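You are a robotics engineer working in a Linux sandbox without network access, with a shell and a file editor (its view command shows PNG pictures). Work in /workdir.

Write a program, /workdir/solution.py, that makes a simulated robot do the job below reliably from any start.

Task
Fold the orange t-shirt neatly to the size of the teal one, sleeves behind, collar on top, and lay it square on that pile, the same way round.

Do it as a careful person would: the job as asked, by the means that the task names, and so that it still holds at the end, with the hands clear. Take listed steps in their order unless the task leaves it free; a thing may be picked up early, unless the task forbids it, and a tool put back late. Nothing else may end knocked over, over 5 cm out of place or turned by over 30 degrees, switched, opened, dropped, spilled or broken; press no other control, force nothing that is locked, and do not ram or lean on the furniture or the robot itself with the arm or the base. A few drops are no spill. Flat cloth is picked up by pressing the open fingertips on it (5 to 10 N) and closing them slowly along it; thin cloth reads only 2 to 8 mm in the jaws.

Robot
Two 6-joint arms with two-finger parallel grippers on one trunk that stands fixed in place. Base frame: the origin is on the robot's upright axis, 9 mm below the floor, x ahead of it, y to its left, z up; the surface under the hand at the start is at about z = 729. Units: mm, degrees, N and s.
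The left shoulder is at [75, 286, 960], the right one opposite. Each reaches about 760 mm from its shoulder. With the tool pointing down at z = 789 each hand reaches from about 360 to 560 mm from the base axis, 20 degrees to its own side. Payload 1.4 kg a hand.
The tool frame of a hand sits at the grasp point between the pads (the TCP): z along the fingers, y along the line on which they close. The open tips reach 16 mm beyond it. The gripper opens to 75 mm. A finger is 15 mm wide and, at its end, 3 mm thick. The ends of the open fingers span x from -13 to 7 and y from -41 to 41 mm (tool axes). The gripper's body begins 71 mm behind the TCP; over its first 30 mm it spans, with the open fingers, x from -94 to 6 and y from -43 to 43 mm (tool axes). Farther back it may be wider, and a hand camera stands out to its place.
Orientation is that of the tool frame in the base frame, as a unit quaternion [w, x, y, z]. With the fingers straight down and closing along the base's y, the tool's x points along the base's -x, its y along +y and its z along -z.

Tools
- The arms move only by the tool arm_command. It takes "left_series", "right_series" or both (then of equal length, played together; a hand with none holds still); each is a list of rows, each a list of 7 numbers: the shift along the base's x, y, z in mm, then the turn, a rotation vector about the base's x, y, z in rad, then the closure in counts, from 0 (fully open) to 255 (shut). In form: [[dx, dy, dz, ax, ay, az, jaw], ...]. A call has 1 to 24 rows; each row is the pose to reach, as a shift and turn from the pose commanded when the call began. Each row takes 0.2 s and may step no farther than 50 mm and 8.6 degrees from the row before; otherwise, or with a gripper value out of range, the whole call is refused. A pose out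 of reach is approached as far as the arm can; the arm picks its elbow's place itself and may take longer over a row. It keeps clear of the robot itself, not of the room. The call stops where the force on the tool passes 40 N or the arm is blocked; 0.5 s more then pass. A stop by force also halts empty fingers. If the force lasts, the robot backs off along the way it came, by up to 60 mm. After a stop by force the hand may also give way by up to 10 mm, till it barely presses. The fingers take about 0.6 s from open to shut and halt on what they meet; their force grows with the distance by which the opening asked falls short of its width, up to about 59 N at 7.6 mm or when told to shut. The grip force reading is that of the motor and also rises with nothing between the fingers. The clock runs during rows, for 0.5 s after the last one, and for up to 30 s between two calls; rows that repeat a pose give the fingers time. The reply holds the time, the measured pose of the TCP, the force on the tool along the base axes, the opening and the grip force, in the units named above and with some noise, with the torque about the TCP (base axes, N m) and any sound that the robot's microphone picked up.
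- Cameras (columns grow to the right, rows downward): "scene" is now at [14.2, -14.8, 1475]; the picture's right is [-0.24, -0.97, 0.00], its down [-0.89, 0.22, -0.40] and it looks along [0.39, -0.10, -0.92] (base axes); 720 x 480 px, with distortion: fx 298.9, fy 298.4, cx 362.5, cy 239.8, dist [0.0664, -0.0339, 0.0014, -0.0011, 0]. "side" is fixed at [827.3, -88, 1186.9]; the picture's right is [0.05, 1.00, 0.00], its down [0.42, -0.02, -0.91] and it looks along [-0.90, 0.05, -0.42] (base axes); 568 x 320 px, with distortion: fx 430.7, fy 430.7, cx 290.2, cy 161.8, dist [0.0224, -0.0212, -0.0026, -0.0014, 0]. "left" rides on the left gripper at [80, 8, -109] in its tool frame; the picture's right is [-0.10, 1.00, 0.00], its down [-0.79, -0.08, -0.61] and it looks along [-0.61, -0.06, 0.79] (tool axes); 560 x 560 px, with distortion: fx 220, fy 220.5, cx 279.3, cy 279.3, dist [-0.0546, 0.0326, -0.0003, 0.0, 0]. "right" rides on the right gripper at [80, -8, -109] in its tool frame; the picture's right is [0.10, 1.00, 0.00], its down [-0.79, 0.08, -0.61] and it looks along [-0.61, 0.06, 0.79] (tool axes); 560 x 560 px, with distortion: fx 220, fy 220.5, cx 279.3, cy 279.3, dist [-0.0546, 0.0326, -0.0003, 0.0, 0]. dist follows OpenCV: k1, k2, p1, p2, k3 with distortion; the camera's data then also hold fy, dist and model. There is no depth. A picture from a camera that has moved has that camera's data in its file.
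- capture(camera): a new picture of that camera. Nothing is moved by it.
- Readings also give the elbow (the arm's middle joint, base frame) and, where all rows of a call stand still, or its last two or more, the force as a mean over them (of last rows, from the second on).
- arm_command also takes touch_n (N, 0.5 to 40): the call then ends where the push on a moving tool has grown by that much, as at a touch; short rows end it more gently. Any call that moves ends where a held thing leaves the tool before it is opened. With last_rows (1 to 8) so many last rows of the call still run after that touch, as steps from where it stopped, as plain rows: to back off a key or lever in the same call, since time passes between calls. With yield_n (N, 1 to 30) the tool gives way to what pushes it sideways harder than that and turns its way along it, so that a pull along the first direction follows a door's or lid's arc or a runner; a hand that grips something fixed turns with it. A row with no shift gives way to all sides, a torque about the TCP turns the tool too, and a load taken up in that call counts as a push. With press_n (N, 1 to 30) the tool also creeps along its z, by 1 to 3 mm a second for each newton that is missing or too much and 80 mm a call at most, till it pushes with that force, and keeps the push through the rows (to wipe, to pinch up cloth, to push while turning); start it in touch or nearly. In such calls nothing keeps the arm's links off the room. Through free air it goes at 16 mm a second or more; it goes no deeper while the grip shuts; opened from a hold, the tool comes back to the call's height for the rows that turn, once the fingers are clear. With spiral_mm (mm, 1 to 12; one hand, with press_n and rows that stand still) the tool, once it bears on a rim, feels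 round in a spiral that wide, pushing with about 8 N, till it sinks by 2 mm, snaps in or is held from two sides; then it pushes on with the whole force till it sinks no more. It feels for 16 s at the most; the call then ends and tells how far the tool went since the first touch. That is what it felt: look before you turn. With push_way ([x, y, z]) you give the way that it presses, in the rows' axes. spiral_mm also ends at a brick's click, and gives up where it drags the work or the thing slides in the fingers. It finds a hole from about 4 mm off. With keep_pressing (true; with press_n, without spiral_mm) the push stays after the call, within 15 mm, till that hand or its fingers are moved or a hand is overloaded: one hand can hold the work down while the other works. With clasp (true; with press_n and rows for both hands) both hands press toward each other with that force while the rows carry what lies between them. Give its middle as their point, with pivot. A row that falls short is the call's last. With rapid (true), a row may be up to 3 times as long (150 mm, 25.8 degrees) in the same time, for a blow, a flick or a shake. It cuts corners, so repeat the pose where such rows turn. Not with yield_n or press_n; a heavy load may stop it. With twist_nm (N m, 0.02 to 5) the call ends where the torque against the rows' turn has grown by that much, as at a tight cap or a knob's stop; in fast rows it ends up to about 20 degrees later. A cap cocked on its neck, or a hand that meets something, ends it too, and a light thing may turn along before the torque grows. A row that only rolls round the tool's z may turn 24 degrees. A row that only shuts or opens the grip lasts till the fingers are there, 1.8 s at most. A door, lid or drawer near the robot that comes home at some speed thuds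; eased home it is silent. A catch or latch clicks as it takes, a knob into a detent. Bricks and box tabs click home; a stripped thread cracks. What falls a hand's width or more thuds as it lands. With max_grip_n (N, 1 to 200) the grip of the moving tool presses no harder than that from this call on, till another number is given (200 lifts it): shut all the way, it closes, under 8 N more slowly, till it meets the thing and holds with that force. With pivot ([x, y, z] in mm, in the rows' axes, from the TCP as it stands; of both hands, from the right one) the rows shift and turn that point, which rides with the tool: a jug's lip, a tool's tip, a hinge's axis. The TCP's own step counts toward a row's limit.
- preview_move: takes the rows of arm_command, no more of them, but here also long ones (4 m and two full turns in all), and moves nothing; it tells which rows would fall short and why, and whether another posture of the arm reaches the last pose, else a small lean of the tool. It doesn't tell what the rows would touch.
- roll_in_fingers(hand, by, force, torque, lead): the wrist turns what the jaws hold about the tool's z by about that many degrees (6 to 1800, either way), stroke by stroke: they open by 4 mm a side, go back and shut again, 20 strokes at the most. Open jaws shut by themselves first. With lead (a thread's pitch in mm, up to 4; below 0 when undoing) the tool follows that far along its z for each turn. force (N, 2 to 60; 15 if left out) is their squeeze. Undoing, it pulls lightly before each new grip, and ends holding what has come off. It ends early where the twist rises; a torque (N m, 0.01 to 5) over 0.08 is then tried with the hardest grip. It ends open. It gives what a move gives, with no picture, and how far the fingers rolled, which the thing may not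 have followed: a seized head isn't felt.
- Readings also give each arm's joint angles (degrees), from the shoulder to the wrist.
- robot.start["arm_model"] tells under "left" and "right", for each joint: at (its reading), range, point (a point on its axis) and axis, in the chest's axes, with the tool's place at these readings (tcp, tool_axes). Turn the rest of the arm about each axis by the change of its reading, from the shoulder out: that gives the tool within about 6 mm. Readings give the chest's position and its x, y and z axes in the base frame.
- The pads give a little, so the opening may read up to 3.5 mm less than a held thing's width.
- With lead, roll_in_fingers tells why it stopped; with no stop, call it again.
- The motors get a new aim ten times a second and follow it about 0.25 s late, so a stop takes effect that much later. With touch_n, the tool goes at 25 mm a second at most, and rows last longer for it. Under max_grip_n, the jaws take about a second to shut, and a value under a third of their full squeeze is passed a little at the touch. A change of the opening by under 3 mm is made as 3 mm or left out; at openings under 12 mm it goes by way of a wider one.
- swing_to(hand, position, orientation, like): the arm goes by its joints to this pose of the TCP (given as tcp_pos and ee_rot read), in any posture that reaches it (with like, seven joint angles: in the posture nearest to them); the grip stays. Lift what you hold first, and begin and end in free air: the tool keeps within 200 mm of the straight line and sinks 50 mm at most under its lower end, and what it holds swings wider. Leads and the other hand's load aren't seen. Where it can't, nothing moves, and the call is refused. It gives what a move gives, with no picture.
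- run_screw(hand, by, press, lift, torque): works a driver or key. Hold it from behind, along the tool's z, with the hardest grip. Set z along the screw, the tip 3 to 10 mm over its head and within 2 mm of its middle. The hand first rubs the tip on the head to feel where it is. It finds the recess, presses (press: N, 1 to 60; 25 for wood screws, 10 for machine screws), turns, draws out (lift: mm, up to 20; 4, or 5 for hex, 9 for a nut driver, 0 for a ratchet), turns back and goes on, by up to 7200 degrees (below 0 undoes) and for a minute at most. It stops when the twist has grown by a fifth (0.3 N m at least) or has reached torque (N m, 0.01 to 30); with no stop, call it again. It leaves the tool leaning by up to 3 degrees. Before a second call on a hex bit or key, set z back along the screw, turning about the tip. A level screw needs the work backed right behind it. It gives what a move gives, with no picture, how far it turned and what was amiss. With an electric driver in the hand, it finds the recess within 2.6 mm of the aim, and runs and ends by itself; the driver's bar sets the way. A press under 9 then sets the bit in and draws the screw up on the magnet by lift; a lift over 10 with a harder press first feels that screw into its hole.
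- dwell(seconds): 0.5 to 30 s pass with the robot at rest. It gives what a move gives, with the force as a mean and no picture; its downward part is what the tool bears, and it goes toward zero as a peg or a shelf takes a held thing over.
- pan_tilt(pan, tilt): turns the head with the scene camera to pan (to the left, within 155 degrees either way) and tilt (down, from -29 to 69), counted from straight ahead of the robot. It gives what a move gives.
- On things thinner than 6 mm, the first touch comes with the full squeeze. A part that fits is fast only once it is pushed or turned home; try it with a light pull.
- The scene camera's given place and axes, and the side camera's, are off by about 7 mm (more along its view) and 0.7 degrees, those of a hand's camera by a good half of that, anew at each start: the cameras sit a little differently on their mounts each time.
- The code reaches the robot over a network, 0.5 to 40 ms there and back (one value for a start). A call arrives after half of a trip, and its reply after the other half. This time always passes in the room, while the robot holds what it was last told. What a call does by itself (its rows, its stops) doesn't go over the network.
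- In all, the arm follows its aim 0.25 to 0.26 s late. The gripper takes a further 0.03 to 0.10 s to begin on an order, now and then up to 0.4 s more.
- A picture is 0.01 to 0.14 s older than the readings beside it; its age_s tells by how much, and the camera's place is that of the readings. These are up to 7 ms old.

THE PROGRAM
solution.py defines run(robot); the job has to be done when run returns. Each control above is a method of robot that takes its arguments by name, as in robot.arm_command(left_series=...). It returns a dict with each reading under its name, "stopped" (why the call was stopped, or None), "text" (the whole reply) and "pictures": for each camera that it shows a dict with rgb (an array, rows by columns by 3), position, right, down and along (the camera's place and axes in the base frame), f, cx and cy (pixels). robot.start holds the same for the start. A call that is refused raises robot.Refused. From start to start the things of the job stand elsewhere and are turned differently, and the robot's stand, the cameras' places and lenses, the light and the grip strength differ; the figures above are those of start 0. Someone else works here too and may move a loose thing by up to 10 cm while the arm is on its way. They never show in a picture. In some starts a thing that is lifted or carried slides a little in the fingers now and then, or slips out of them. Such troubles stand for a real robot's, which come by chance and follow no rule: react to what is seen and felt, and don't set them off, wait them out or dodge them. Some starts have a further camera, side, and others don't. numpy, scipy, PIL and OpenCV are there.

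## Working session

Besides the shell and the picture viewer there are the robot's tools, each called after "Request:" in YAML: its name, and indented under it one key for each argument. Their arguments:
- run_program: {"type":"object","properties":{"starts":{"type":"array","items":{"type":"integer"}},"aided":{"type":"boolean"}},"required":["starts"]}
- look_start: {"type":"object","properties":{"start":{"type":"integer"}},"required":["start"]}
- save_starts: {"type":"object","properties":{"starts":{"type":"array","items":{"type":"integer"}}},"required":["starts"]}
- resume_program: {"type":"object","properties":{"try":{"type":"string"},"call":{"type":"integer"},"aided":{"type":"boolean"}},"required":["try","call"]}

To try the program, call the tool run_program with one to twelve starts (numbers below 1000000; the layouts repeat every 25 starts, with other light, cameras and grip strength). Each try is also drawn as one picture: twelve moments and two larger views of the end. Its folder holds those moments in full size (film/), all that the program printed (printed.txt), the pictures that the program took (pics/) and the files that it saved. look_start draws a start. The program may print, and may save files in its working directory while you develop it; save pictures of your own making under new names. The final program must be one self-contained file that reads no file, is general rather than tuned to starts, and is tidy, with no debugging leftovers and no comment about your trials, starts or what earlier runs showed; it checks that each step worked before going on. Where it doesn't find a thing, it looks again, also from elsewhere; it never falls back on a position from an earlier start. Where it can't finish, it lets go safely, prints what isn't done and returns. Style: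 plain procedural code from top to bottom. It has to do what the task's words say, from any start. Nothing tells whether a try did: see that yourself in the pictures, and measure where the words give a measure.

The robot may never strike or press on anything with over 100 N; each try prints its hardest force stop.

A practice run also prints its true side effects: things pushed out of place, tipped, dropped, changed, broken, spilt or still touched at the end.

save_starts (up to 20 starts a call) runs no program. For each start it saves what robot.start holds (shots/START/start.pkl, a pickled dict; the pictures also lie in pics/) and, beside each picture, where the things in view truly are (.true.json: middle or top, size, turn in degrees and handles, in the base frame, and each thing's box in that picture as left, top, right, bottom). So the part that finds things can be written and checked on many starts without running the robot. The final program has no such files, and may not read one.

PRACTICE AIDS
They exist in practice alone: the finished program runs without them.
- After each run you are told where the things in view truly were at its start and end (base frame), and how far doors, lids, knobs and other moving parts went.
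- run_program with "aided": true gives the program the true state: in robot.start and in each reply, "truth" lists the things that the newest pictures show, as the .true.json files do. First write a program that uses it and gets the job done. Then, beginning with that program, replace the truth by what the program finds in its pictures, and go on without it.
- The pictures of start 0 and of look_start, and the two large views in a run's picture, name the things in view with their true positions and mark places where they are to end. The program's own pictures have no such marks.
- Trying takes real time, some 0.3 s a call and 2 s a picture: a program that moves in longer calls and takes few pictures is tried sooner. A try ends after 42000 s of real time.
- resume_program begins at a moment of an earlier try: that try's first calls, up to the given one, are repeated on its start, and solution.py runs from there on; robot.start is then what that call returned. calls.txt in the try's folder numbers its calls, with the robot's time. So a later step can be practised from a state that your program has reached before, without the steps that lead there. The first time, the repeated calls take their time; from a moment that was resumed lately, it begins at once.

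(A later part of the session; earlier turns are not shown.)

```bash
cd /workdir/dev && wc -l [a-f]_*.py && cat a_motion.py c_hands.py
```

```text
  232 a_motion.py
  280 b_vision.py
  255 c_hands.py
  267 d_steps.py
  308 e_fold.py
  384 f_run.py
 1726 total
"""Folds the orange t-shirt and lays it on the pile of folded shirts.

Lengths are in mm, angles in degrees, places in the robot's base frame.
"""
import itertools

import cv2
import numpy as np
from scipy import ndimage
from scipy.optimize import least_squares
from scipy.spatial.transform import Rotation

# ---------------------------------------------------------------- the robot

HANDS = ("left", "right")
SIDE = {"left": 1.0, "right": -1.0}
OTHER = {"left": "right", "right": "left"}
UP = np.array([0.0, 0.0, 1.0])
BASE = {"left": np.array([60.0, 300.0, 960.0]), "right": np.array([60.0, -300.0, 960.0])}
SHOULDER_OUT, UPPER_ARM, FOREARM, FOREARM_BEND = 20.0, 264.0, 252.3, 13.76
WRIST, TOOL, TOOL_OFFSET = 74.0, 166.3, 44.0
JOINT_LOW = np.array([-140.0, -85.0, 28.0, -86.0, -84.0, -115.0])
JOINT_HIGH = np.array([140.0, 115.0, 165.0, 86.0, 84.0, 115.0])
TIP = np.array([-3.0, 0.0, 13.0])  # middle of the fingertips, in tool axes
# The hand's bulk as balls (x, y, z in tool axes, radius): fingers, body, wrist, camera.
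HAND_BALLS = np.array([[0, 0, -10, 14], [-15, 0, -45, 30], [-44, 0, -85, 52], [-44, 0, -125, 36],
                       [-44, 0, -170, 48], [80, 0, -109, 24], [30, 0, -100, 12]], float)
ARM_BALLS = np.array([[-140], [-70], [0], [70], [130], [190], [252]], float)  # their distances from the elbow
# Round each ball of hand and arm, the room that the other arm's balls must keep out of.
GUARD_RADII = np.array([28, 44, 62, 52, 84, 24, 12, 62, 80, 76, 72, 64, 58, 64], float)
SHELF_MIDDLE = np.array([0.0, 0.0, 828.0])  # the shelf that carries the arms
SHELF_HALF = np.array([161.0, 431.0, 32.0])
SHELF_GUARD = np.array([40, 54, 76, 62, 76, 48, 30], float)  # how far each ball of the hand must stay from it


# ---------------------------------------------------------------- geometry

def unit(v):
    return v / (np.linalg.norm(v, axis=-1, keepdims=True) + 1e-12)


def wrap(angle):
    return (angle + 180.0) % 360.0 - 180.0


def heading(v):
    return np.degrees(np.arctan2(v[..., 1], v[..., 0]))


def way(angle):
    return np.stack([np.cos(np.radians(angle)), np.sin(np.radians(angle))], -1)


def at(xy, z):
    return np.array([xy[0], xy[1], z], float)


def over(value, limit=0.0):
    return np.maximum(0.0, value - limit)


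def placed(points, pose):
    """Points (to the left, ahead) of a frame (x, y, heading), as places on the table."""
    points, pose = np.asarray(points, float), np.asarray(pose, float)
    return (pose[..., :2] + points[..., :1] * way(pose[..., 2] + 90)
            + points[..., 1:2] * way(pose[..., 2]))


def local(places, pose):
    """The reverse of placed."""
    return (places - pose[:2]) @ np.stack([way(pose[2] + 90), way(pose[2])], -1)


def angle_between(rots, others):
    """The turn from each orientation of one stack to each of another."""
    trace = rots.reshape(-1, 9) @ others.reshape(-1, 9).T
    return np.degrees(np.arccos(np.clip((trace - 1) / 2, -1, 1)))


def turned(axis, angle):
    return Rotation.from_rotvec(np.multiply.outer(angle, axis), degrees=True).as_matrix()


def tool_rot(yaw, lean=0.0, bank=0.0):
    """Fingers down, the back of the hand facing yaw; the tips lean that way, and bank to its left."""
    yaw, lean, bank = np.broadcast_arrays(yaw, lean, bank)
    angles = np.stack([yaw, 180.0 - lean, -bank], -1).reshape(-1, 3)
    return Rotation.from_euler("ZYX", angles, degrees=True).as_matrix().reshape(yaw.shape + (3, 3))


def joints_for(hand, pos, rot):
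    """Joint angles for a stack of tool poses; beyond reach the elbow angle leaves its range."""
    x, z = rot[..., 0], rot[..., 2]
    wrist = pos - TOOL * z - TOOL_OFFSET * x - BASE[hand]
    yaw = np.arctan2(wrist[..., 1], wrist[..., 0])
    out = np.stack([np.cos(yaw), np.sin(yaw), 0 * yaw], -1)
    pitch = np.arctan2((z * out).sum(-1), z[..., 2]) % (2 * np.pi)
    bank = np.arcsin(np.clip((z * np.cross(UP, out)).sum(-1), -1, 1))
    r = np.hypot(wrist[..., 0], wrist[..., 1]) - SHOULDER_OUT - WRIST * np.sin(pitch)
    h = wrist[..., 2] - WRIST * np.cos(pitch)
    c = (r * r + h * h - UPPER_ARM ** 2 - FOREARM ** 2) / (2 * UPPER_ARM * FOREARM)
    bend = np.arccos(np.clip(c, -1, 1)) - over(c, 1)
    shoulder = np.arctan2(r, h) - np.arctan2(FOREARM * np.sin(bend), UPPER_ARM + FOREARM * np.cos(bend))
    elbow = bend + np.radians(FOREARM_BEND)
    x0 = np.cos(pitch)[..., None] * out - np.sin(pitch)[..., None] * UP
    roll = np.arctan2((np.cross(x0, x) * z).sum(-1), (x0 * x).sum(-1))
    return np.degrees(np.stack([yaw, shoulder, elbow, pitch - shoulder - elbow, bank, roll], -1))


def pose_for(hand, joints):
    """The tool pose at these joint angles."""
    yaw, shoulder, elbow, flex, bank, roll = np.radians(joints)
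    out = np.array([np.cos(yaw), np.sin(yaw), 0])
    pitch = shoulder + elbow + flex
    slopes = np.array([shoulder, shoulder + elbow - np.radians(FOREARM_BEND), pitch, pitch + np.pi / 2])
    upper, fore, link, x0 = np.outer(np.sin(slopes), out) + np.outer(np.cos(slopes), UP)
    wrist = BASE[hand] + SHOULDER_OUT * out + UPPER_ARM * upper + FOREARM * fore + WRIST * link
    z = np.cos(bank) * link + np.sin(bank) * np.cross(UP, out)
    x = np.cos(roll) * x0 + np.sin(roll) * np.cross(z, x0)
    return wrist + TOOL * z + TOOL_OFFSET * x, np.stack([x, np.cross(z, x), z], -1)


def joint_room(hand, pos, rot):
    """How far the tightest joint is from its end."""
    joints = joints_for(hand, pos, rot)
    return np.minimum(joints - JOINT_LOW, JOINT_HIGH - joints).min(-1)


def ball_places(pos, rot):
    return pos[..., None, :] + np.einsum("...ij,kj->...ki", rot, HAND_BALLS[:, :3])


def arm_balls(hand, pos, rot):
    """The places of the balls that stand for the hand and the arm."""
    yaw, shoulder, elbow = np.moveaxis(np.radians(joints_for(hand, pos, rot)[..., :3, None, None]), -3, 0)
    out = np.cos(yaw) * [1, 0, 0] + np.sin(yaw) * [0, 1, 0]
    upper, fore = (np.sin(slope) * out + np.cos(slope) * UP
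                   for slope in (shoulder, shoulder + elbow - np.radians(FOREARM_BEND)))
    arm = BASE[hand] + SHOULDER_OUT * out + (UPPER_ARM - over(-ARM_BALLS)) * upper + over(ARM_BALLS) * fore
    return np.concatenate([ball_places(pos, rot), arm], -2)


def room_between(balls, others):
    """The clearance between two arms, or between those of two stacks."""
    squares = ((balls ** 2).sum(-1)[..., None] + (others ** 2).sum(-1)[..., None, :]
               - 2 * balls @ np.swapaxes(others, -1, -2))
    return (np.sqrt(over(squares)) - GUARD_RADII[:, None] - GUARD_RADII).min((-2, -1))


# ---------------------------------------------------------------- moving the arms
# A stance is (place of the TCP, orientation, opening). job["aim"] holds each hand's commanded one.

def measured(job, hand):
    w, x, y, z = job["reply"][hand + "_ee_rot"]
    return np.array(job["reply"][hand + "_tcp_pos"], float), Rotation.from_quat([x, y, z, w]).as_matrix()


def tip_of(stance):
    return stance[0] + stance[1] @ TIP


def stance_at(tip, rot, gap):
    return tip - rot @ TIP, rot, gap


def rows_needed(start, goal, step, turn):
    share = max(np.linalg.norm(goal[0] - start[0]) / step, angle_between(start[1], goal[1]).item() / turn)
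    return max(1, int(np.ceil(share)))


def line(start, goal, rows):
    """Evenly spaced stances that lead from one stance to another."""
    turn = Rotation.from_matrix(goal[1] @ start[1].T).as_rotvec()
    return [(start[0] + (goal[0] - start[0]) * s, Rotation.from_rotvec(turn * s).as_matrix() @ start[1], goal[2])
            for s in np.arange(1, rows + 1) / rows]


def play(job, paths):
    """Takes the hands through equally long lists of stances. False if the robot stopped on the way."""
    rows = {hand: [job["aim"][hand]] for hand in paths}
    for goals in zip(*paths.values()):
        count = max(rows_needed(rows[hand][-1], goal, 125, 22) for hand, goal in zip(paths, goals))
        for hand, goal in zip(paths, goals):
            rows[hand] += line(rows[hand][-1], goal, count)
    series = {}
    for hand, (first, *rest) in rows.items():
        series[hand + "_series"] = [
            np.r_[pos - first[0], Rotation.from_matrix(rot @ first[1].T).as_rotvec(),
                  np.clip(255 * (1 - gap / 75), 0, 255)].tolist() for pos, rot, gap in rest[:24]]
    reply = job["reply"] = job["robot"].arm_command(**series, rapid=True)
    job["aim"].update({hand: path[:25][-1] for hand, path in rows.items()})
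    miss = max(np.linalg.norm(measured(job, hand)[0] - job["aim"][hand][0]) for hand in rows)
    if reply["stopped"] or ("out of reach" in reply["text"] and miss > 40):
        job["aim"].update({hand: (*measured(job, hand), job["aim"][hand][2]) for hand in rows})
        job["adrift"].update(rows)
        return False
    rest = {hand: path[25:] for hand, path in rows.items() if len(path) > 25}
    return not rest or play(job, rest)


def set_gap(job, hands, gap):
    return play(job, {hand: [(*job["aim"][hand][:2], gap)] for hand in hands})


def travel(job, goals):
    """Moves through free air, by the joints, to a stance for each hand."""
    starts = {hand: joints_for(hand, *job["aim"][hand][:2]) for hand in HANDS}
    changes = {hand: joints_for(hand, *goals.get(hand, job["aim"][hand])[:2]) - starts[hand] for hand in HANDS}
    count = 1 + int(max(np.linalg.norm(change / [12, 12, 12, 18, 18, 20]) for change in changes.values()))
    shares = np.arange(1, count + 1)[:, None] / count
    # An arm may swing round, and roll its wrist, early or late on the way.
    timings = [shares + shares * (1 - shares) * [swing, 0, 0, 0, 0, roll]
               for swing, roll in itertools.product((0, 1, -1), repeat=2)]
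    paths = {hand: [[pose_for(hand, starts[hand] + share * changes[hand]) for share in timing] for timing in timings]
             for hand in HANDS}
    left, right = (np.array([arm_balls(hand, *map(np.array, zip(*path))) for path in paths[hand]]) for hand in HANDS)
    cost = (over(30, room_between(left[:, None], right)) ** 2).sum(-1)
    picks = dict(zip(HANDS, np.unravel_index(cost.argmin(), cost.shape)))
    return play(job, {hand: [(*pose, goals[hand][2]) for pose in paths[hand][picks[hand]]] for hand in goals})


def park(job):
    """Takes the open hands out of the scene camera's view of the table."""
    goals = {hand: (*pose_for(hand, [SIDE[hand] * 62, 0, 100, 70, 0, 0]), job["aim"][hand][2])
             for hand in HANDS if job["aim"][hand][2] > 0}
    if not travel(job, goals):
        travel(job, goals)
    for hand in sorted(job["adrift"] & set(goals)):
        x, y, z, w = Rotation.from_matrix(goals[hand][1]).as_quat().tolist()
        job["reply"] = job["robot"].swing_to(hand=hand, position=goals[hand][0].tolist(), orientation=[w, x, y, z])
        job["aim"][hand] = goals[hand]
        job["adrift"].remove(hand)


# ---------------------------------------------------------------- handling cloth
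# A route is a list of points (u, v, height over the table) for a fingertip, in the frame of a pose.

def every(*values):
    """All combinations of the values, one to a row."""
    return np.stack(np.meshgrid(*values), -1).reshape(-1, len(values)).astype(float)


WRIST_ANGLES = every(np.arange(-49, 106, 7), np.arange(-36, 37, 12), np.arange(-110, 111, 10))
WRIST_TURNS = tool_rot(0, WRIST_ANGLES[:, 0], WRIST_ANGLES[:, 1]) @ turned(UP, WRIST_ANGLES[:, 2])
GRIP_YAWS, GRIP_LEANS = every(np.arange(-180, 180, 5), np.arange(-35, 46, 5)).T
GRIP_ROTS = tool_rot(GRIP_YAWS, GRIP_LEANS)
CLEARANCE = 22.0  # between the arms
OUT_OF_REACH = 260.0  # grips that cost more are not tried
LAY_POSES = every(np.arange(180, 761, 20), np.arange(-420, 421, 20), np.arange(-180, 180, 5))


def above(job, place, height):
    return at(place, job["table_z"] + height)


def height_of(job, hand):
    return tip_of(job["aim"][hand])[2] - job["table_z"]


def strain(job, hand, tip, rots):
    """A penalty for orientations that bring a joint near its end or the hand near shelf, table or pile."""
    pos = tip - rots @ TIP
    balls, radii = ball_places(pos, rots), HAND_BALLS[:, 3]
    shelf = np.linalg.norm(over(abs(balls - SHELF_MIDDLE), SHELF_HALF), axis=-1) - SHELF_GUARD
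    ground = job["table_z"] + PILE_HEIGHT * (outside_box(balls[..., :2], job["pile"], PILE_SIZE) < radii)
    height = (balls[..., 2] - radii - ground)[..., 2:]
    return 40 * over(4, joint_room(hand, pos, rots)) + 20 * over(-shelf.min(-1)) + 20 * over(4, height.min(-1))


def orientations(job, hand, tip, wished, other, care=10):
    """The orientations that a hand can take at a place, and their costs beside the other hand's stance."""
    options = np.concatenate([turned(UP, heading(tip - BASE[hand])) @ WRIST_TURNS, wished[None]])
    cost = strain(job, hand, tip, options) + angle_between(options, wished)[:, 0]
    room = room_between(arm_balls(hand, tip - options @ TIP, options), arm_balls(OTHER[hand], *other[:2]))
    return options, cost + care * (over(-room) + 0.3 * over(CLEARANCE, room))


def reachable_path(job, hand, wishes, other_path, care):
    """Stances that follow the wished fingertip places exactly and their orientations as well as the arm can."""
    rots, cost, layers = job["aim"][hand][1][None], np.zeros(1), []
    rolls = np.unwrap([wrap(heading(wished[:, 1]) - 90 - heading(tip - BASE[hand])) for tip, wished, _ in wishes], period=360)
    for (tip, wished, _), excess, other in zip(wishes, rolls - np.clip(rolls, -135, 135), other_path):
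        options, own = orientations(job, hand, tip, turned(UP, -excess) @ wished, other, care)
        near = np.argsort(own + 20 * over(angle_between(options, rots[cost.argmin()])[:, 0], 45))[:350]
        step = angle_between(options[near], rots)
        total = cost + 0.08 * step ** 2 + 5 * over(step, 20) + 1000 * over(step, 45)
        rots, cost = options[near], total.min(1) + own[near]
        layers.append((rots, total.argmin(1)))
    choice, path = cost.argmin(), []
    for (tip, _, gap), (rots, before) in zip(wishes[::-1], layers[::-1]):
        path.insert(0, stance_at(tip, rots[choice], gap))
        choice = before[choice]
    return path


def carry(job, waypoints, steps):
    """Takes the fingertips through waypoints (place, wished orientation), each leg at its step per row."""
    wishes = {hand: [(tip_of(job["aim"][hand]), *job["aim"][hand][1:])] for hand in waypoints}
    for leg, step in enumerate(steps):
        goals = {hand: (*points[leg], job["aim"][hand][2]) for hand, points in waypoints.items()}
        count = max(rows_needed(wishes[hand][-1], goals[hand], step, 12) for hand in goals)
        for hand in goals:
            wishes[hand] += line(wishes[hand][-1], goals[hand], count)
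    paths = {hand: [stance_at(*wish) for wish in path[1:]] for hand, path in wishes.items()}
    for hand, care in list(zip(2 * list(wishes), (1, 10, 10)))[2 - len(wishes):]:
        other_path = paths.get(OTHER[hand], itertools.repeat(job["aim"][OTHER[hand]]))
        paths[hand] = reachable_path(job, hand, wishes[hand][1:], other_path, care)
    return play(job, paths)


def shut_hands(job):
    return [hand for hand in HANDS if job["aim"][hand][2] == 0]


def holds(job, hand):
    return job["aim"][hand][2] == 0 and job["reply"][hand + "_grip_width"] > 0.6


def follow(job, pose, routes, rots, steps):
    """Carries the cloth along routes. False if a hand lost it or was stopped."""
    waypoints = {hand: [(above(job, place, max(point[2], ground_at(job, place) + 12)), rots[hand])
                        for place, point in zip(placed(route, pose), route)] for hand, route in routes.items()}
    return carry(job, waypoints, steps) and all(holds(job, hand) for hand in routes)


def reach_of(hand, places):
    return np.linalg.norm(places - BASE[hand][:2], axis=-1)


def give_of(hand, place):
    """How the soft arm gives at this place, outward and up, under a push of about 7 N."""
    reach, outward = reach_of(hand, place), unit(place - BASE[hand][:2])
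    return at(np.interp(reach, [300, 480, 600, 660], [3, 8, 23, 29]) * outward, 19 * (reach / 450) ** 2)


def sag_of(hand, place):
    """How much lower than usual the soft arm hangs at this place."""
    return 0.06 * over(reach_of(hand, place), 450)


def pressing_cost(job, hand, place):
    """For each of GRIP_ROTS, a penalty for coming down at this place and pressing there."""
    tip = above(job, place, ground_at(job, place))
    return (strain(job, hand, tip, GRIP_ROTS) + strain(job, hand, tip + 50 * UP, GRIP_ROTS) + 0.02 * GRIP_LEANS ** 2
            + 4 * over(-25, GRIP_LEANS) + 40 * over(1, joint_room(hand, tip - give_of(hand, place) - GRIP_ROTS @ TIP, GRIP_ROTS)))


def choose_grips(job, spots, weight):
    """For each hand's (place, heading to close along): the cost and the grips (place, orientation)."""
    options = {hand: (np.zeros(1), None, arm_balls(hand, *job["aim"][hand][:2])[None]) for hand in HANDS}
    for hand, (place, axis) in spots.items():
        tip = above(job, place, ground_at(job, place))
        cost = (pressing_cost(job, hand, place) + weight * abs(wrap(2 * (GRIP_YAWS + 90 - axis))) / 2
                + 0.1 * abs(wrap(GRIP_YAWS + SIDE[hand] * 50)))
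        best = np.argsort(cost)[:250]
        options[hand] = cost[best], GRIP_ROTS[best], arm_balls(hand, tip - GRIP_ROTS[best] @ TIP, GRIP_ROTS[best])
    left, right = options.values()
    total = left[0][:, None] + right[0] + 10 * over(CLEARANCE, room_between(left[2][:, None], right[2]))
    if len(spots) == 2:
        total += 4 * over(spots["right"][0][1] - spots["left"][0][1], 70)
    picks = dict(zip(HANDS, np.unravel_index(total.argmin(), total.shape)))
    return total.min(), {hand: (spots[hand][0], options[hand][1][picks[hand]]) for hand in spots}


def grips_for(job, spots, weight):
    """Gives one or two spots to the hands that suit them best, in the spots' order. None if out of reach."""
    cost, grips = cheapest(choose_grips(job, dict(zip(hands, spots)), weight)
                           for hands in itertools.permutations(HANDS, len(spots)))
    return grips if cost < OUT_OF_REACH else None


def crossing_cost(left, right, room=190):
    """A penalty for places of the two hands at which one comes near or across the other's arm."""
    cost = 0
    for hand, own, other in (("left", left, right), ("right", right, left)):
        arm = unit(own - BASE[hand][:2])
        apart = other - own
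        aside = SIDE[hand] * (arm[..., 1] * apart[..., 0] - arm[..., 0] * apart[..., 1])
        cost = cost + 3 * over(room, np.where((arm * apart).sum(-1) > 0, np.linalg.norm(apart, axis=-1), aside))
    return cost


def reach_cost(hand, places, height=None):
    """A penalty for places where a hand can hardly hold cloth at this height, or (no height) pinch it."""
    far = 590 if height is None else np.interp(height, [0, 100, 240, 430, 560], [670, 720, 745, 725, 660])
    distance = reach_of(hand, places)
    near = 275 if height is None else np.interp(height, [100, 400], [245, 210])
    return (0.3 * over(distance, far - 60) + 2 * over(distance, far) + 6 * over(distance, far + 30)
            + 3 * over(near, places[..., 0]) + 2 * over(near, distance))


def free_room(job, places):
    """How far places are from the table's edge and from the pile."""
    return np.minimum(-outside_box(places, job["table"], TABLE_SIZE), outside_box(places, job["pile"], PILE_SIZE))


def ground_cost(job, footprint, poses=LAY_POSES):
    """For each pose, a penalty for points (u, v) of the cloth that come near the pile or the table's edge."""
    cost = 0
    for point in footprint:
        places = placed(point, poses)
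        overhang = outside_box(places, job["table"], TABLE_SIZE)
        cost = (cost + over(40, outside_box(places, job["pile"], PILE_SIZE)) ** 2
                + 0.3 * over(30 + overhang) ** 2 + over(overhang) ** 2)
    return np.sqrt(cost)


def route_cost(routes, room=180):
    """For each of LAY_POSES, a penalty for routes that the hands can hardly follow; no height means a pinch."""
    cost = 0
    for points in zip(*routes.values()):
        places = {hand: placed(point, LAY_POSES) for hand, point in zip(routes, points)}
        cost = cost + sum(reach_cost(hand, places[hand], *point[2:]) for hand, point in zip(routes, points))
        if len(places) == 2:
            cost += crossing_cost(places["left"], places["right"], room)
    return cost


def side_by_side(hands, span, profile):
    """Routes of two hands, the first on the left, along a profile of (v, height)."""
    return {hand: [(side * span / 2, *point) for point in profile] for hand, side in zip(hands, (1, -1))}


def cheapest(choices):
    return min(choices, key=lambda choice: choice[0])


def ground_at(job, place):
    return PILE_HEIGHT if outside_box(place, job["pile"], PILE_SIZE) < 10 else 0.0


def firm_ground(job, place):
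    """Whether a hand can press here, clear of the edges of the table and the pile."""
    return outside_box(place, job["table"], TABLE_SIZE) < -15 and not -20 < outside_box(place, job["pile"], PILE_SIZE) < 24


def hover(job, grips, gap):
    """Brings the hands over their grips, opened by gap. False if the robot stopped on the way."""
    goals = {hand: stance_at(above(job, place, 135), rot, gap) for hand, (place, rot) in grips.items()}
    for hand, (place, rot) in grips.items():
        tip, other = tip_of(goals[hand]), goals.get(OTHER[hand], job["aim"][OTHER[hand]])
        options, cost = orientations(job, hand, tip, rot, other)
        goals[hand] = stance_at(tip, options[cost.argmin()], gap)
    return travel(job, goals)


def bite(job):
    """How far inside an edge to pinch: farther after each miss."""
    return 13.0 + 2 * min(job["misses"], 3)


def pinch(job, grips, gap=46):
    """Presses the open fingertips on the cloth and shuts them. True if every hand holds it.

    After a miss the fingers open wider, press harder and rock to one side or the other.
    """
    gap, force = gap + 4 * min(job["misses"], 3), 1 + 0.15 * min(job["misses"], 3)
    rock = turned([1, 0, 0], (0, 6, -6)[job["misses"] % 3])
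    if not hover(job, grips, gap):
        park(job)
        return False
    waypoints, pressed = {}, {}
    for hand, (place, rot) in grips.items():
        ground = above(job, place, ground_at(job, place))
        waypoints[hand] = [(ground + height * UP, rot) for height in (50, 24)]
        pressed[hand] = [stance_at(ground + height * UP - push * force * give_of(hand, place), rot @ rock, gap)
                         for height, push in ((16, 0), (9, 0), (3, 0), (3, 0.5), (3, 1))]
    if carry(job, waypoints, [45, 26]):
        play(job, pressed)
        if not job["reply"]["stopped"] and set_gap(job, grips, 0) and all(holds(job, hand) for hand in grips):
            job["misses"] = 0
            return True
    job["misses"] += 1
    let_go(job, grips)
    return False


def let_go(job, hands, gap=40):
    """Opens the hands, draws them up out of the cloth and parks both arms."""
    set_gap(job, hands, gap)
    waypoints = {}
    for hand in hands:
        tip, rot = tip_of(job["aim"][hand]), job["aim"][hand][1]
        clear = tip + 60 * unit(UP - rot[:, 2])
        waypoints[hand] = [(clear, rot), (np.maximum(clear, [290, -np.inf, job["table_z"] + 170]), rot)]
    carry(job, waypoints, [25, 60])
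    park(job)
```

```bash
cd /workdir/dev && cat b_vision.py
```

```text
# ---------------------------------------------------------------- seeing
# Pictures are redrawn as plan views: GRID holds the place on the table of each of their cells.

CELL = 2.0
CORNER = np.array([-200.0, -1000.0])
GRID = CORNER + CELL * np.stack(np.meshgrid(np.arange(750), np.arange(1000)), -1)


def project(picture, points):
    """The pixels at which a camera sees these points."""
    d = np.asarray(points, float) - picture["position"]
    depth = np.maximum(d @ picture["along"], 1e-3)
    x, y = d @ picture["right"] / depth, d @ picture["down"] / depth
    k1, k2, p1, p2, k3 = picture.get("dist", np.zeros(5))
    r2 = x * x + y * y
    radial = 1 + k1 * r2 + k2 * r2 ** 2 + k3 * r2 ** 3
    u = x * radial + 2 * p1 * x * y + p2 * (r2 + 2 * x * x)
    v = y * radial + p1 * (r2 + 2 * y * y) + 2 * p2 * x * y
    pixels = np.stack([picture["f"] * u + picture["cx"], picture.get("fy", picture["f"]) * v + picture["cy"]], -1)
    pixels[r2 > 2.6] = -1000
    return pixels


def resample(picture, places, height):
    """The colours that the picture shows at a grid of places on a level plane."""
    pixels = project(picture, np.dstack([places, np.full(places.shape[:2], height)])).astype(np.float32)
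    return cv2.remap(picture["rgb"], pixels[..., 0], pixels[..., 1], cv2.INTER_LINEAR).astype(np.float32)


def corrected(picture, fix):
    """The picture with its camera shifted and turned by fix, given in the camera's own axes."""
    axes = np.stack([picture["right"], picture["down"], picture["along"]], -1)
    right, down, along = (axes @ Rotation.from_rotvec(fix[3:6], degrees=True).as_matrix()).T
    return dict(picture, position=picture["position"] + axes @ fix[:3], right=right, down=down, along=along)


def balanced(picture):
    """The picture without its colour cast, judged by the grey table ahead of the robot."""
    colours = resample(picture, every(np.arange(300, 800, 10), np.arange(-400, 400, 10))[None], 720)[0]
    grey = np.median(colours[np.ptp(colours, axis=1) < 0.3 * (colours.max(1) - 50)], 0)
    return dict(picture, rgb=(picture["rgb"] * (grey.mean() / grey)).astype(np.float32))


def look(job):
    return balanced(corrected(job["robot"].capture(camera="scene")["pictures"]["scene"], job["camera_fix"]))


def find_fingertip(picture, pos, rot, side):
    """Where one open fingertip should be, the pixel at which it shows, and how clearly it does."""
    tip = pos + rot @ [5, side * 39, 15]
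    end, root = project(picture, [tip, pos + rot @ [-12, side * 43, -25]])
    along = unit(end - root)
    back = -np.arange(1.0, 7.0)
    flank = 2 - back / 4
    probes = (np.outer(np.r_[back, back, back, 1.5, 2.5], along)
              + np.outer(np.r_[0 * back, flank, -flank, 0, 0], [-along[1], along[0]]))
    shifts = np.arange(-15, 15.1, 0.5)
    tries = end + np.stack(np.meshgrid(shifts, shifts), -1).reshape(-1, 2)
    light = np.log(picture["rgb"].max(-1).astype(np.float32) + 25)
    seen = ndimage.map_coordinates(light, (tries[:, None] + probes).T[::-1], order=1, mode="nearest")
    finger, one_side, other_side, beyond = np.split(seen, [6, 12, 18])
    score = (np.minimum(one_side, other_side) - finger).mean(0) + beyond.min(0) - finger[:2].mean(0)
    return tip, tries[score.argmax()], score.max()


def is_orange(rgb):
    red, green, blue = np.moveaxis(rgb, -1, 0)
    return (red - blue > np.minimum(0.2 * (red + blue + 20), 58)) & (red > np.minimum(1.03 * green, 220))


def is_teal(rgb):
    red, green, blue = np.moveaxis(rgb, -1, 0)
    return (green - red > 0.12 * (green + red + 20)) & (abs(green - blue) < 0.55 * (green - red)) & (green > 90)


def behind_shelf(picture, places, height):
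    """Which places the shelf hides from the scene camera, with a margin."""
    eye = picture["position"]
    share = (eye[2] - SHELF_MIDDLE[2] - SHELF_HALF[2]) / (eye[2] - height)
    return (abs(eye[:2] + share * (places - eye[:2]) - SHELF_MIDDLE[:2]) < SHELF_HALF[:2] + 14).all(-1)


def outlines(mask, least_area):
    """The outlines of the patches in a plan view, the largest first."""
    contours = cv2.findContours(mask.astype(np.uint8), cv2.RETR_EXTERNAL, cv2.CHAIN_APPROX_NONE)[0]
    return [CORNER + CELL * contour[:, 0] for contour in sorted(contours, key=cv2.contourArea, reverse=True)
            if cv2.contourArea(contour) * CELL ** 2 > least_area]


def largest_outline(mask, least_area):
    return next(iter(outlines(mask, least_area)), None)


def values_at(plan_view, places):
    return ndimage.map_coordinates(plan_view, ((places - CORNER) / CELL).T[::-1], order=1)


def distance_to(points, polygon):
    """How far each point is from the polygon's edge."""
    edges = np.roll(polygon, -1, 0) - polygon
    offsets = points[:, None] - polygon
    share = np.clip((offsets * edges).sum(-1) / ((edges ** 2).sum(-1) + 1e-9), 0, 1)
    return np.linalg.norm(offsets - share[..., None] * edges, axis=-1).min(1)


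def outside_box(places, pose, size):
    """How far places lie outside a rectangle about a pose; negative inside it."""
    beyond = abs(local(places, pose)) - np.asarray(size) / 2
    return np.linalg.norm(over(beyond), axis=-1) - over(-beyond.max(-1))


def mirrored(half):
    half = np.array(half, float)
    return np.vstack([half, half[::-1] * [-1, 1]])


TABLE_SIZE = (1275.0, 700.0)
PILE_HEIGHT = 42.0
PILE_SIZE = np.array([187.0, 227.0])
FOLDED_SHAPE = mirrored([(45, -111), (81, -106), (87, -40), (88, 76), (82, 86), (61, 93), (49, 103), (39, 96), (15, 92)])


def find_pile(job, picture):
    """The pose of the uncovered pile (its middle and the heading of its collar), or None."""
    height = job["table_z"] + PILE_HEIGHT - 8
    view = resample(picture, GRID, height)
    outline = largest_outline(is_teal(view), 5000)
    if outline is None:
        return None
    covered = cv2.dilate(cv2.erode(is_orange(view).astype(np.uint8), np.ones((5, 5))), np.ones((15, 15)))
    edge = outline[~behind_shelf(picture, outline, height) & (values_at(covered, outline) == 0)][::2]
    if len(edge) < 40:
        return None
    known = job["pile"]

    def misses(pose):
        change = [] if known is None else (pose - known) / [40, 40, 6]
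        return np.r_[distance_to(local(edge, pose), FOLDED_SHAPE), change]

    guesses = [np.r_[edge.mean(0) - shift * way(angle), angle if known is None else known[2]]
               for angle in range(0, 360, 30) for shift in (0, 60)]
    best = min((least_squares(misses, guess, loss="cauchy", f_scale=3, max_nfev=30) for guess in guesses),
               key=lambda fit: fit.cost)
    return np.r_[best.x[:2], wrap(best.x[2])] if np.percentile(best.fun, 75) < 8 else None


def find_covered_pile(job, picture):
    """The pose, near the known one, at which the pile takes in all the teal that shows and none of the bare table."""
    height = job["table_z"] + PILE_HEIGHT - 8
    view = resample(picture, GRID, height)
    teal = ndimage.binary_opening(is_teal(view), np.ones((2, 2))) & (outside_box(GRID, job["pile"], PILE_SIZE) < 100)
    filled = ndimage.binary_closing(teal | is_orange(view), iterations=7) | behind_shelf(picture, GRID, height)
    bare = CELL * ndimage.distance_transform_edt(~filled)
    shown = GRID[teal & ~ndimage.binary_erosion(teal)][::4]
    rim = np.linspace(FOLDED_SHAPE, np.roll(FOLDED_SHAPE, 1, 0), 4, endpoint=False).reshape(-1, 2)

    def misses(pose):
        points = local(shown, pose)
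        beyond = distance_to(points, FOLDED_SHAPE) * [depth_in(FOLDED_SHAPE, point) < 0 for point in points]
        return np.r_[beyond, values_at(bare, placed(rim, pose)) / 2, (pose - job["pile"]) / [5, 5, 1.5]]

    return least_squares(misses, job["pile"], loss="soft_l1", f_scale=3, max_nfev=40).x


def find_table(job, picture):
    """The pose of the table-sized rectangle that best covers the plain surface round the pile."""
    steps = 8.0 * np.arange(-170, 171)
    offsets = np.stack(np.meshgrid(steps, steps), -1)
    places = job["pile"][:2] + offsets
    view = resample(dict(picture, rgb=cv2.GaussianBlur(picture["rgb"], (0, 0), 1.5)), places, job["table_z"])
    seen = view.any(-1) & ~behind_shelf(picture, places, job["table_z"])
    light = np.log(view + 20)
    tint = light - light.mean(-1, keepdims=True)
    near_pile = seen & ~is_orange(view) & (abs(outside_box(places, job["pile"], PILE_SIZE) - 90) < 40)
    off_tint = np.linalg.norm(tint - np.median(tint[near_pile], 0), axis=-1)
    grain = ndimage.uniform_filter(np.hypot(*np.gradient(light.mean(-1))), 3)
    plain = np.exp(-(off_tint / 0.05) ** 2 - (grain / 0.03) ** 2)
    plain = np.where(seen, plain, 0.4).astype(np.float32)
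    best_score, best_pose = -1.0, None
    for angle in np.arange(-90, 90, 1.0):
        cells = ((placed(offsets, [0, 0, angle]) - steps[0]) / 8).astype(np.float32)
        score = cv2.blur(cv2.remap(plain, cells[..., 0], cells[..., 1], cv2.INTER_LINEAR),
                         [round(size / 8) for size in TABLE_SIZE], borderType=cv2.BORDER_CONSTANT)
        if score.max() > best_score:
            middle = placed(offsets.reshape(-1, 2)[score.argmax()], np.r_[job["pile"][:2], angle])
            best_score, best_pose = score.max(), np.r_[middle, angle]
    return best_pose


def find_shirt(job, picture, height=6.0):
    """The outline of the orange shirt, taken to lie this high over the table, or None."""
    on_table = outside_box(GRID, job["table"], TABLE_SIZE) < 15
    mask = is_orange(resample(picture, GRID, job["table_z"] + height)) & on_table
    return largest_outline(ndimage.binary_opening(mask, np.ones((2, 2))), 3000)


# The flat shirt: u to the left of its middle line, v up from the hem.
SHIRT_LENGTH, SHIRT_WIDTH = 428.0, 302.0
NECK_MARKS = mirrored([(6, -12), (18, -11), (29, -9), (39, -4), (47, 0), (54, -7), (62, -15), (76, -19), (92, -23),
                       (108, -27)])


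def find_neck(outline, expected, marks=NECK_MARKS):
    """The pose between the two points of the collar, near the expected one; their distance; and the misfit."""
    polygon = cv2.approxPolyDP(outline.astype(np.float32), 1.2, True)[:, 0]

    def misses(guess):
        widening, left_slope, right_slope = guess[3:]
        u, v = marks.T
        points = np.c_[u + widening * np.clip(u / 47, -1, 1), v + (left_slope * over(u, 60) + right_slope * over(-u, 60)) / 50]
        return np.r_[distance_to(placed(points, guess), polygon), guess[3:] / 3, (guess[2] - expected[2]) / 4,
                     np.full(4, local(guess[:2], expected)[0] / 16)]

    guesses = [np.r_[placed([u, edge_along(outline, expected, u, True) + 10], expected), expected[2], 0, 0, 0]
               for u in range(-45, 46, 15)]
    best = min((least_squares(misses, guess, loss="soft_l1", f_scale=3, max_nfev=30) for guess in guesses),
               key=lambda fit: fit.cost)
    return best.x[:3], 94 + 2 * best.x[3], best.cost


def collar_mark(picture, neck, height):
    """How clearly the deep seam of the front collar shows below the pose between the collar's points."""
    across, down = np.meshgrid(np.arange(-100.0, 101, 2), np.arange(0.0, 141, 2))
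    light = np.log(resample(picture, placed(np.dstack([across, -down]), neck), height).sum(-1) + 10)
    dark = cv2.GaussianBlur(light, (0, 0), 2.5) - cv2.GaussianBlur(light, (0, 0), 1)
    dark = np.tanh(dark / (3 * np.median(abs(dark[15:, 20:-20])) + 1e-4))
    marks = []
    for width, depth in itertools.product((19, 21, 23, 25), (18, 24, 30)):
        seam = np.zeros((19, 51), np.float32)
        cv2.ellipse(seam, (25, 18 - depth), (width, depth), 0, 0, 180, 1.0)
        marks.append(cv2.matchTemplate(dark, seam / seam.sum(), cv2.TM_CCORR)[10:26, 19:32].max())
    return max(marks)


def find_corners(outline):
    """The outline's outward corners and, for each, the direction that leads into the cloth."""
    ahead, behind = (unit(np.roll(outline, shift, 0) - outline) for shift in (14, -14))
    sharpness = ndimage.gaussian_filter1d((ahead * behind).sum(-1), 1.5, mode="wrap")
    inward = unit(ahead + behind)
    peaks = (sharpness > -0.72) & (sharpness == ndimage.maximum_filter1d(sharpness, 17, mode="wrap"))
    return [(outline[k], inward[k]) for k in np.flatnonzero(peaks)
            if depth_in(outline, outline[k] + 8 * inward[k]) > 0]


def depth_in(outline, place):
    return cv2.pointPolygonTest(outline.astype(np.float32), place.tolist(), True)


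def farthest(outline, headings):
    """The outline's farthest point in each of these directions."""
    return outline[np.argmax(outline @ way(headings).T, 0)]


def lower_corners(outline, down):
    """Both ends of the edge that lies farthest this way, or, if that is no whole edge, the farthest point alone."""
    ends = farthest(outline, [down - 35, down + 35])
    if np.linalg.norm(ends[0] - ends[1]) < 235 or min(bulge(outline, ends)) < -20:
        return farthest(outline, [down])
    return farthest(outline, heading(ends[0] - ends[1]) + np.array([45, 135]))


def bulge(outline, ends):
    """How far the outline stands out beyond the straight line between two of its points."""
    return [depth_in(outline, place) for place in np.linspace(*ends, 9)]


def edge_along(outline, pose, u, far):
    """Where the line at u of this frame meets the outline at its near or far end (as v)."""
    points = local(outline, pose)
    crossing = points[abs(points[:, 0] - u) < abs(points[:, 0] - u).min() + 3, 1]
    return crossing.max() if far else crossing.min()


def sides_at(outline, pose, levels):
    """The right and left edge (as u) of the outline at each level v of this frame."""
    u, v = local(outline, pose).T
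    bands = [u[abs(v - level) < abs(v - level).min() + 4] for level in levels]
    return np.array([(band.min(), band.max()) for band in bands])
```

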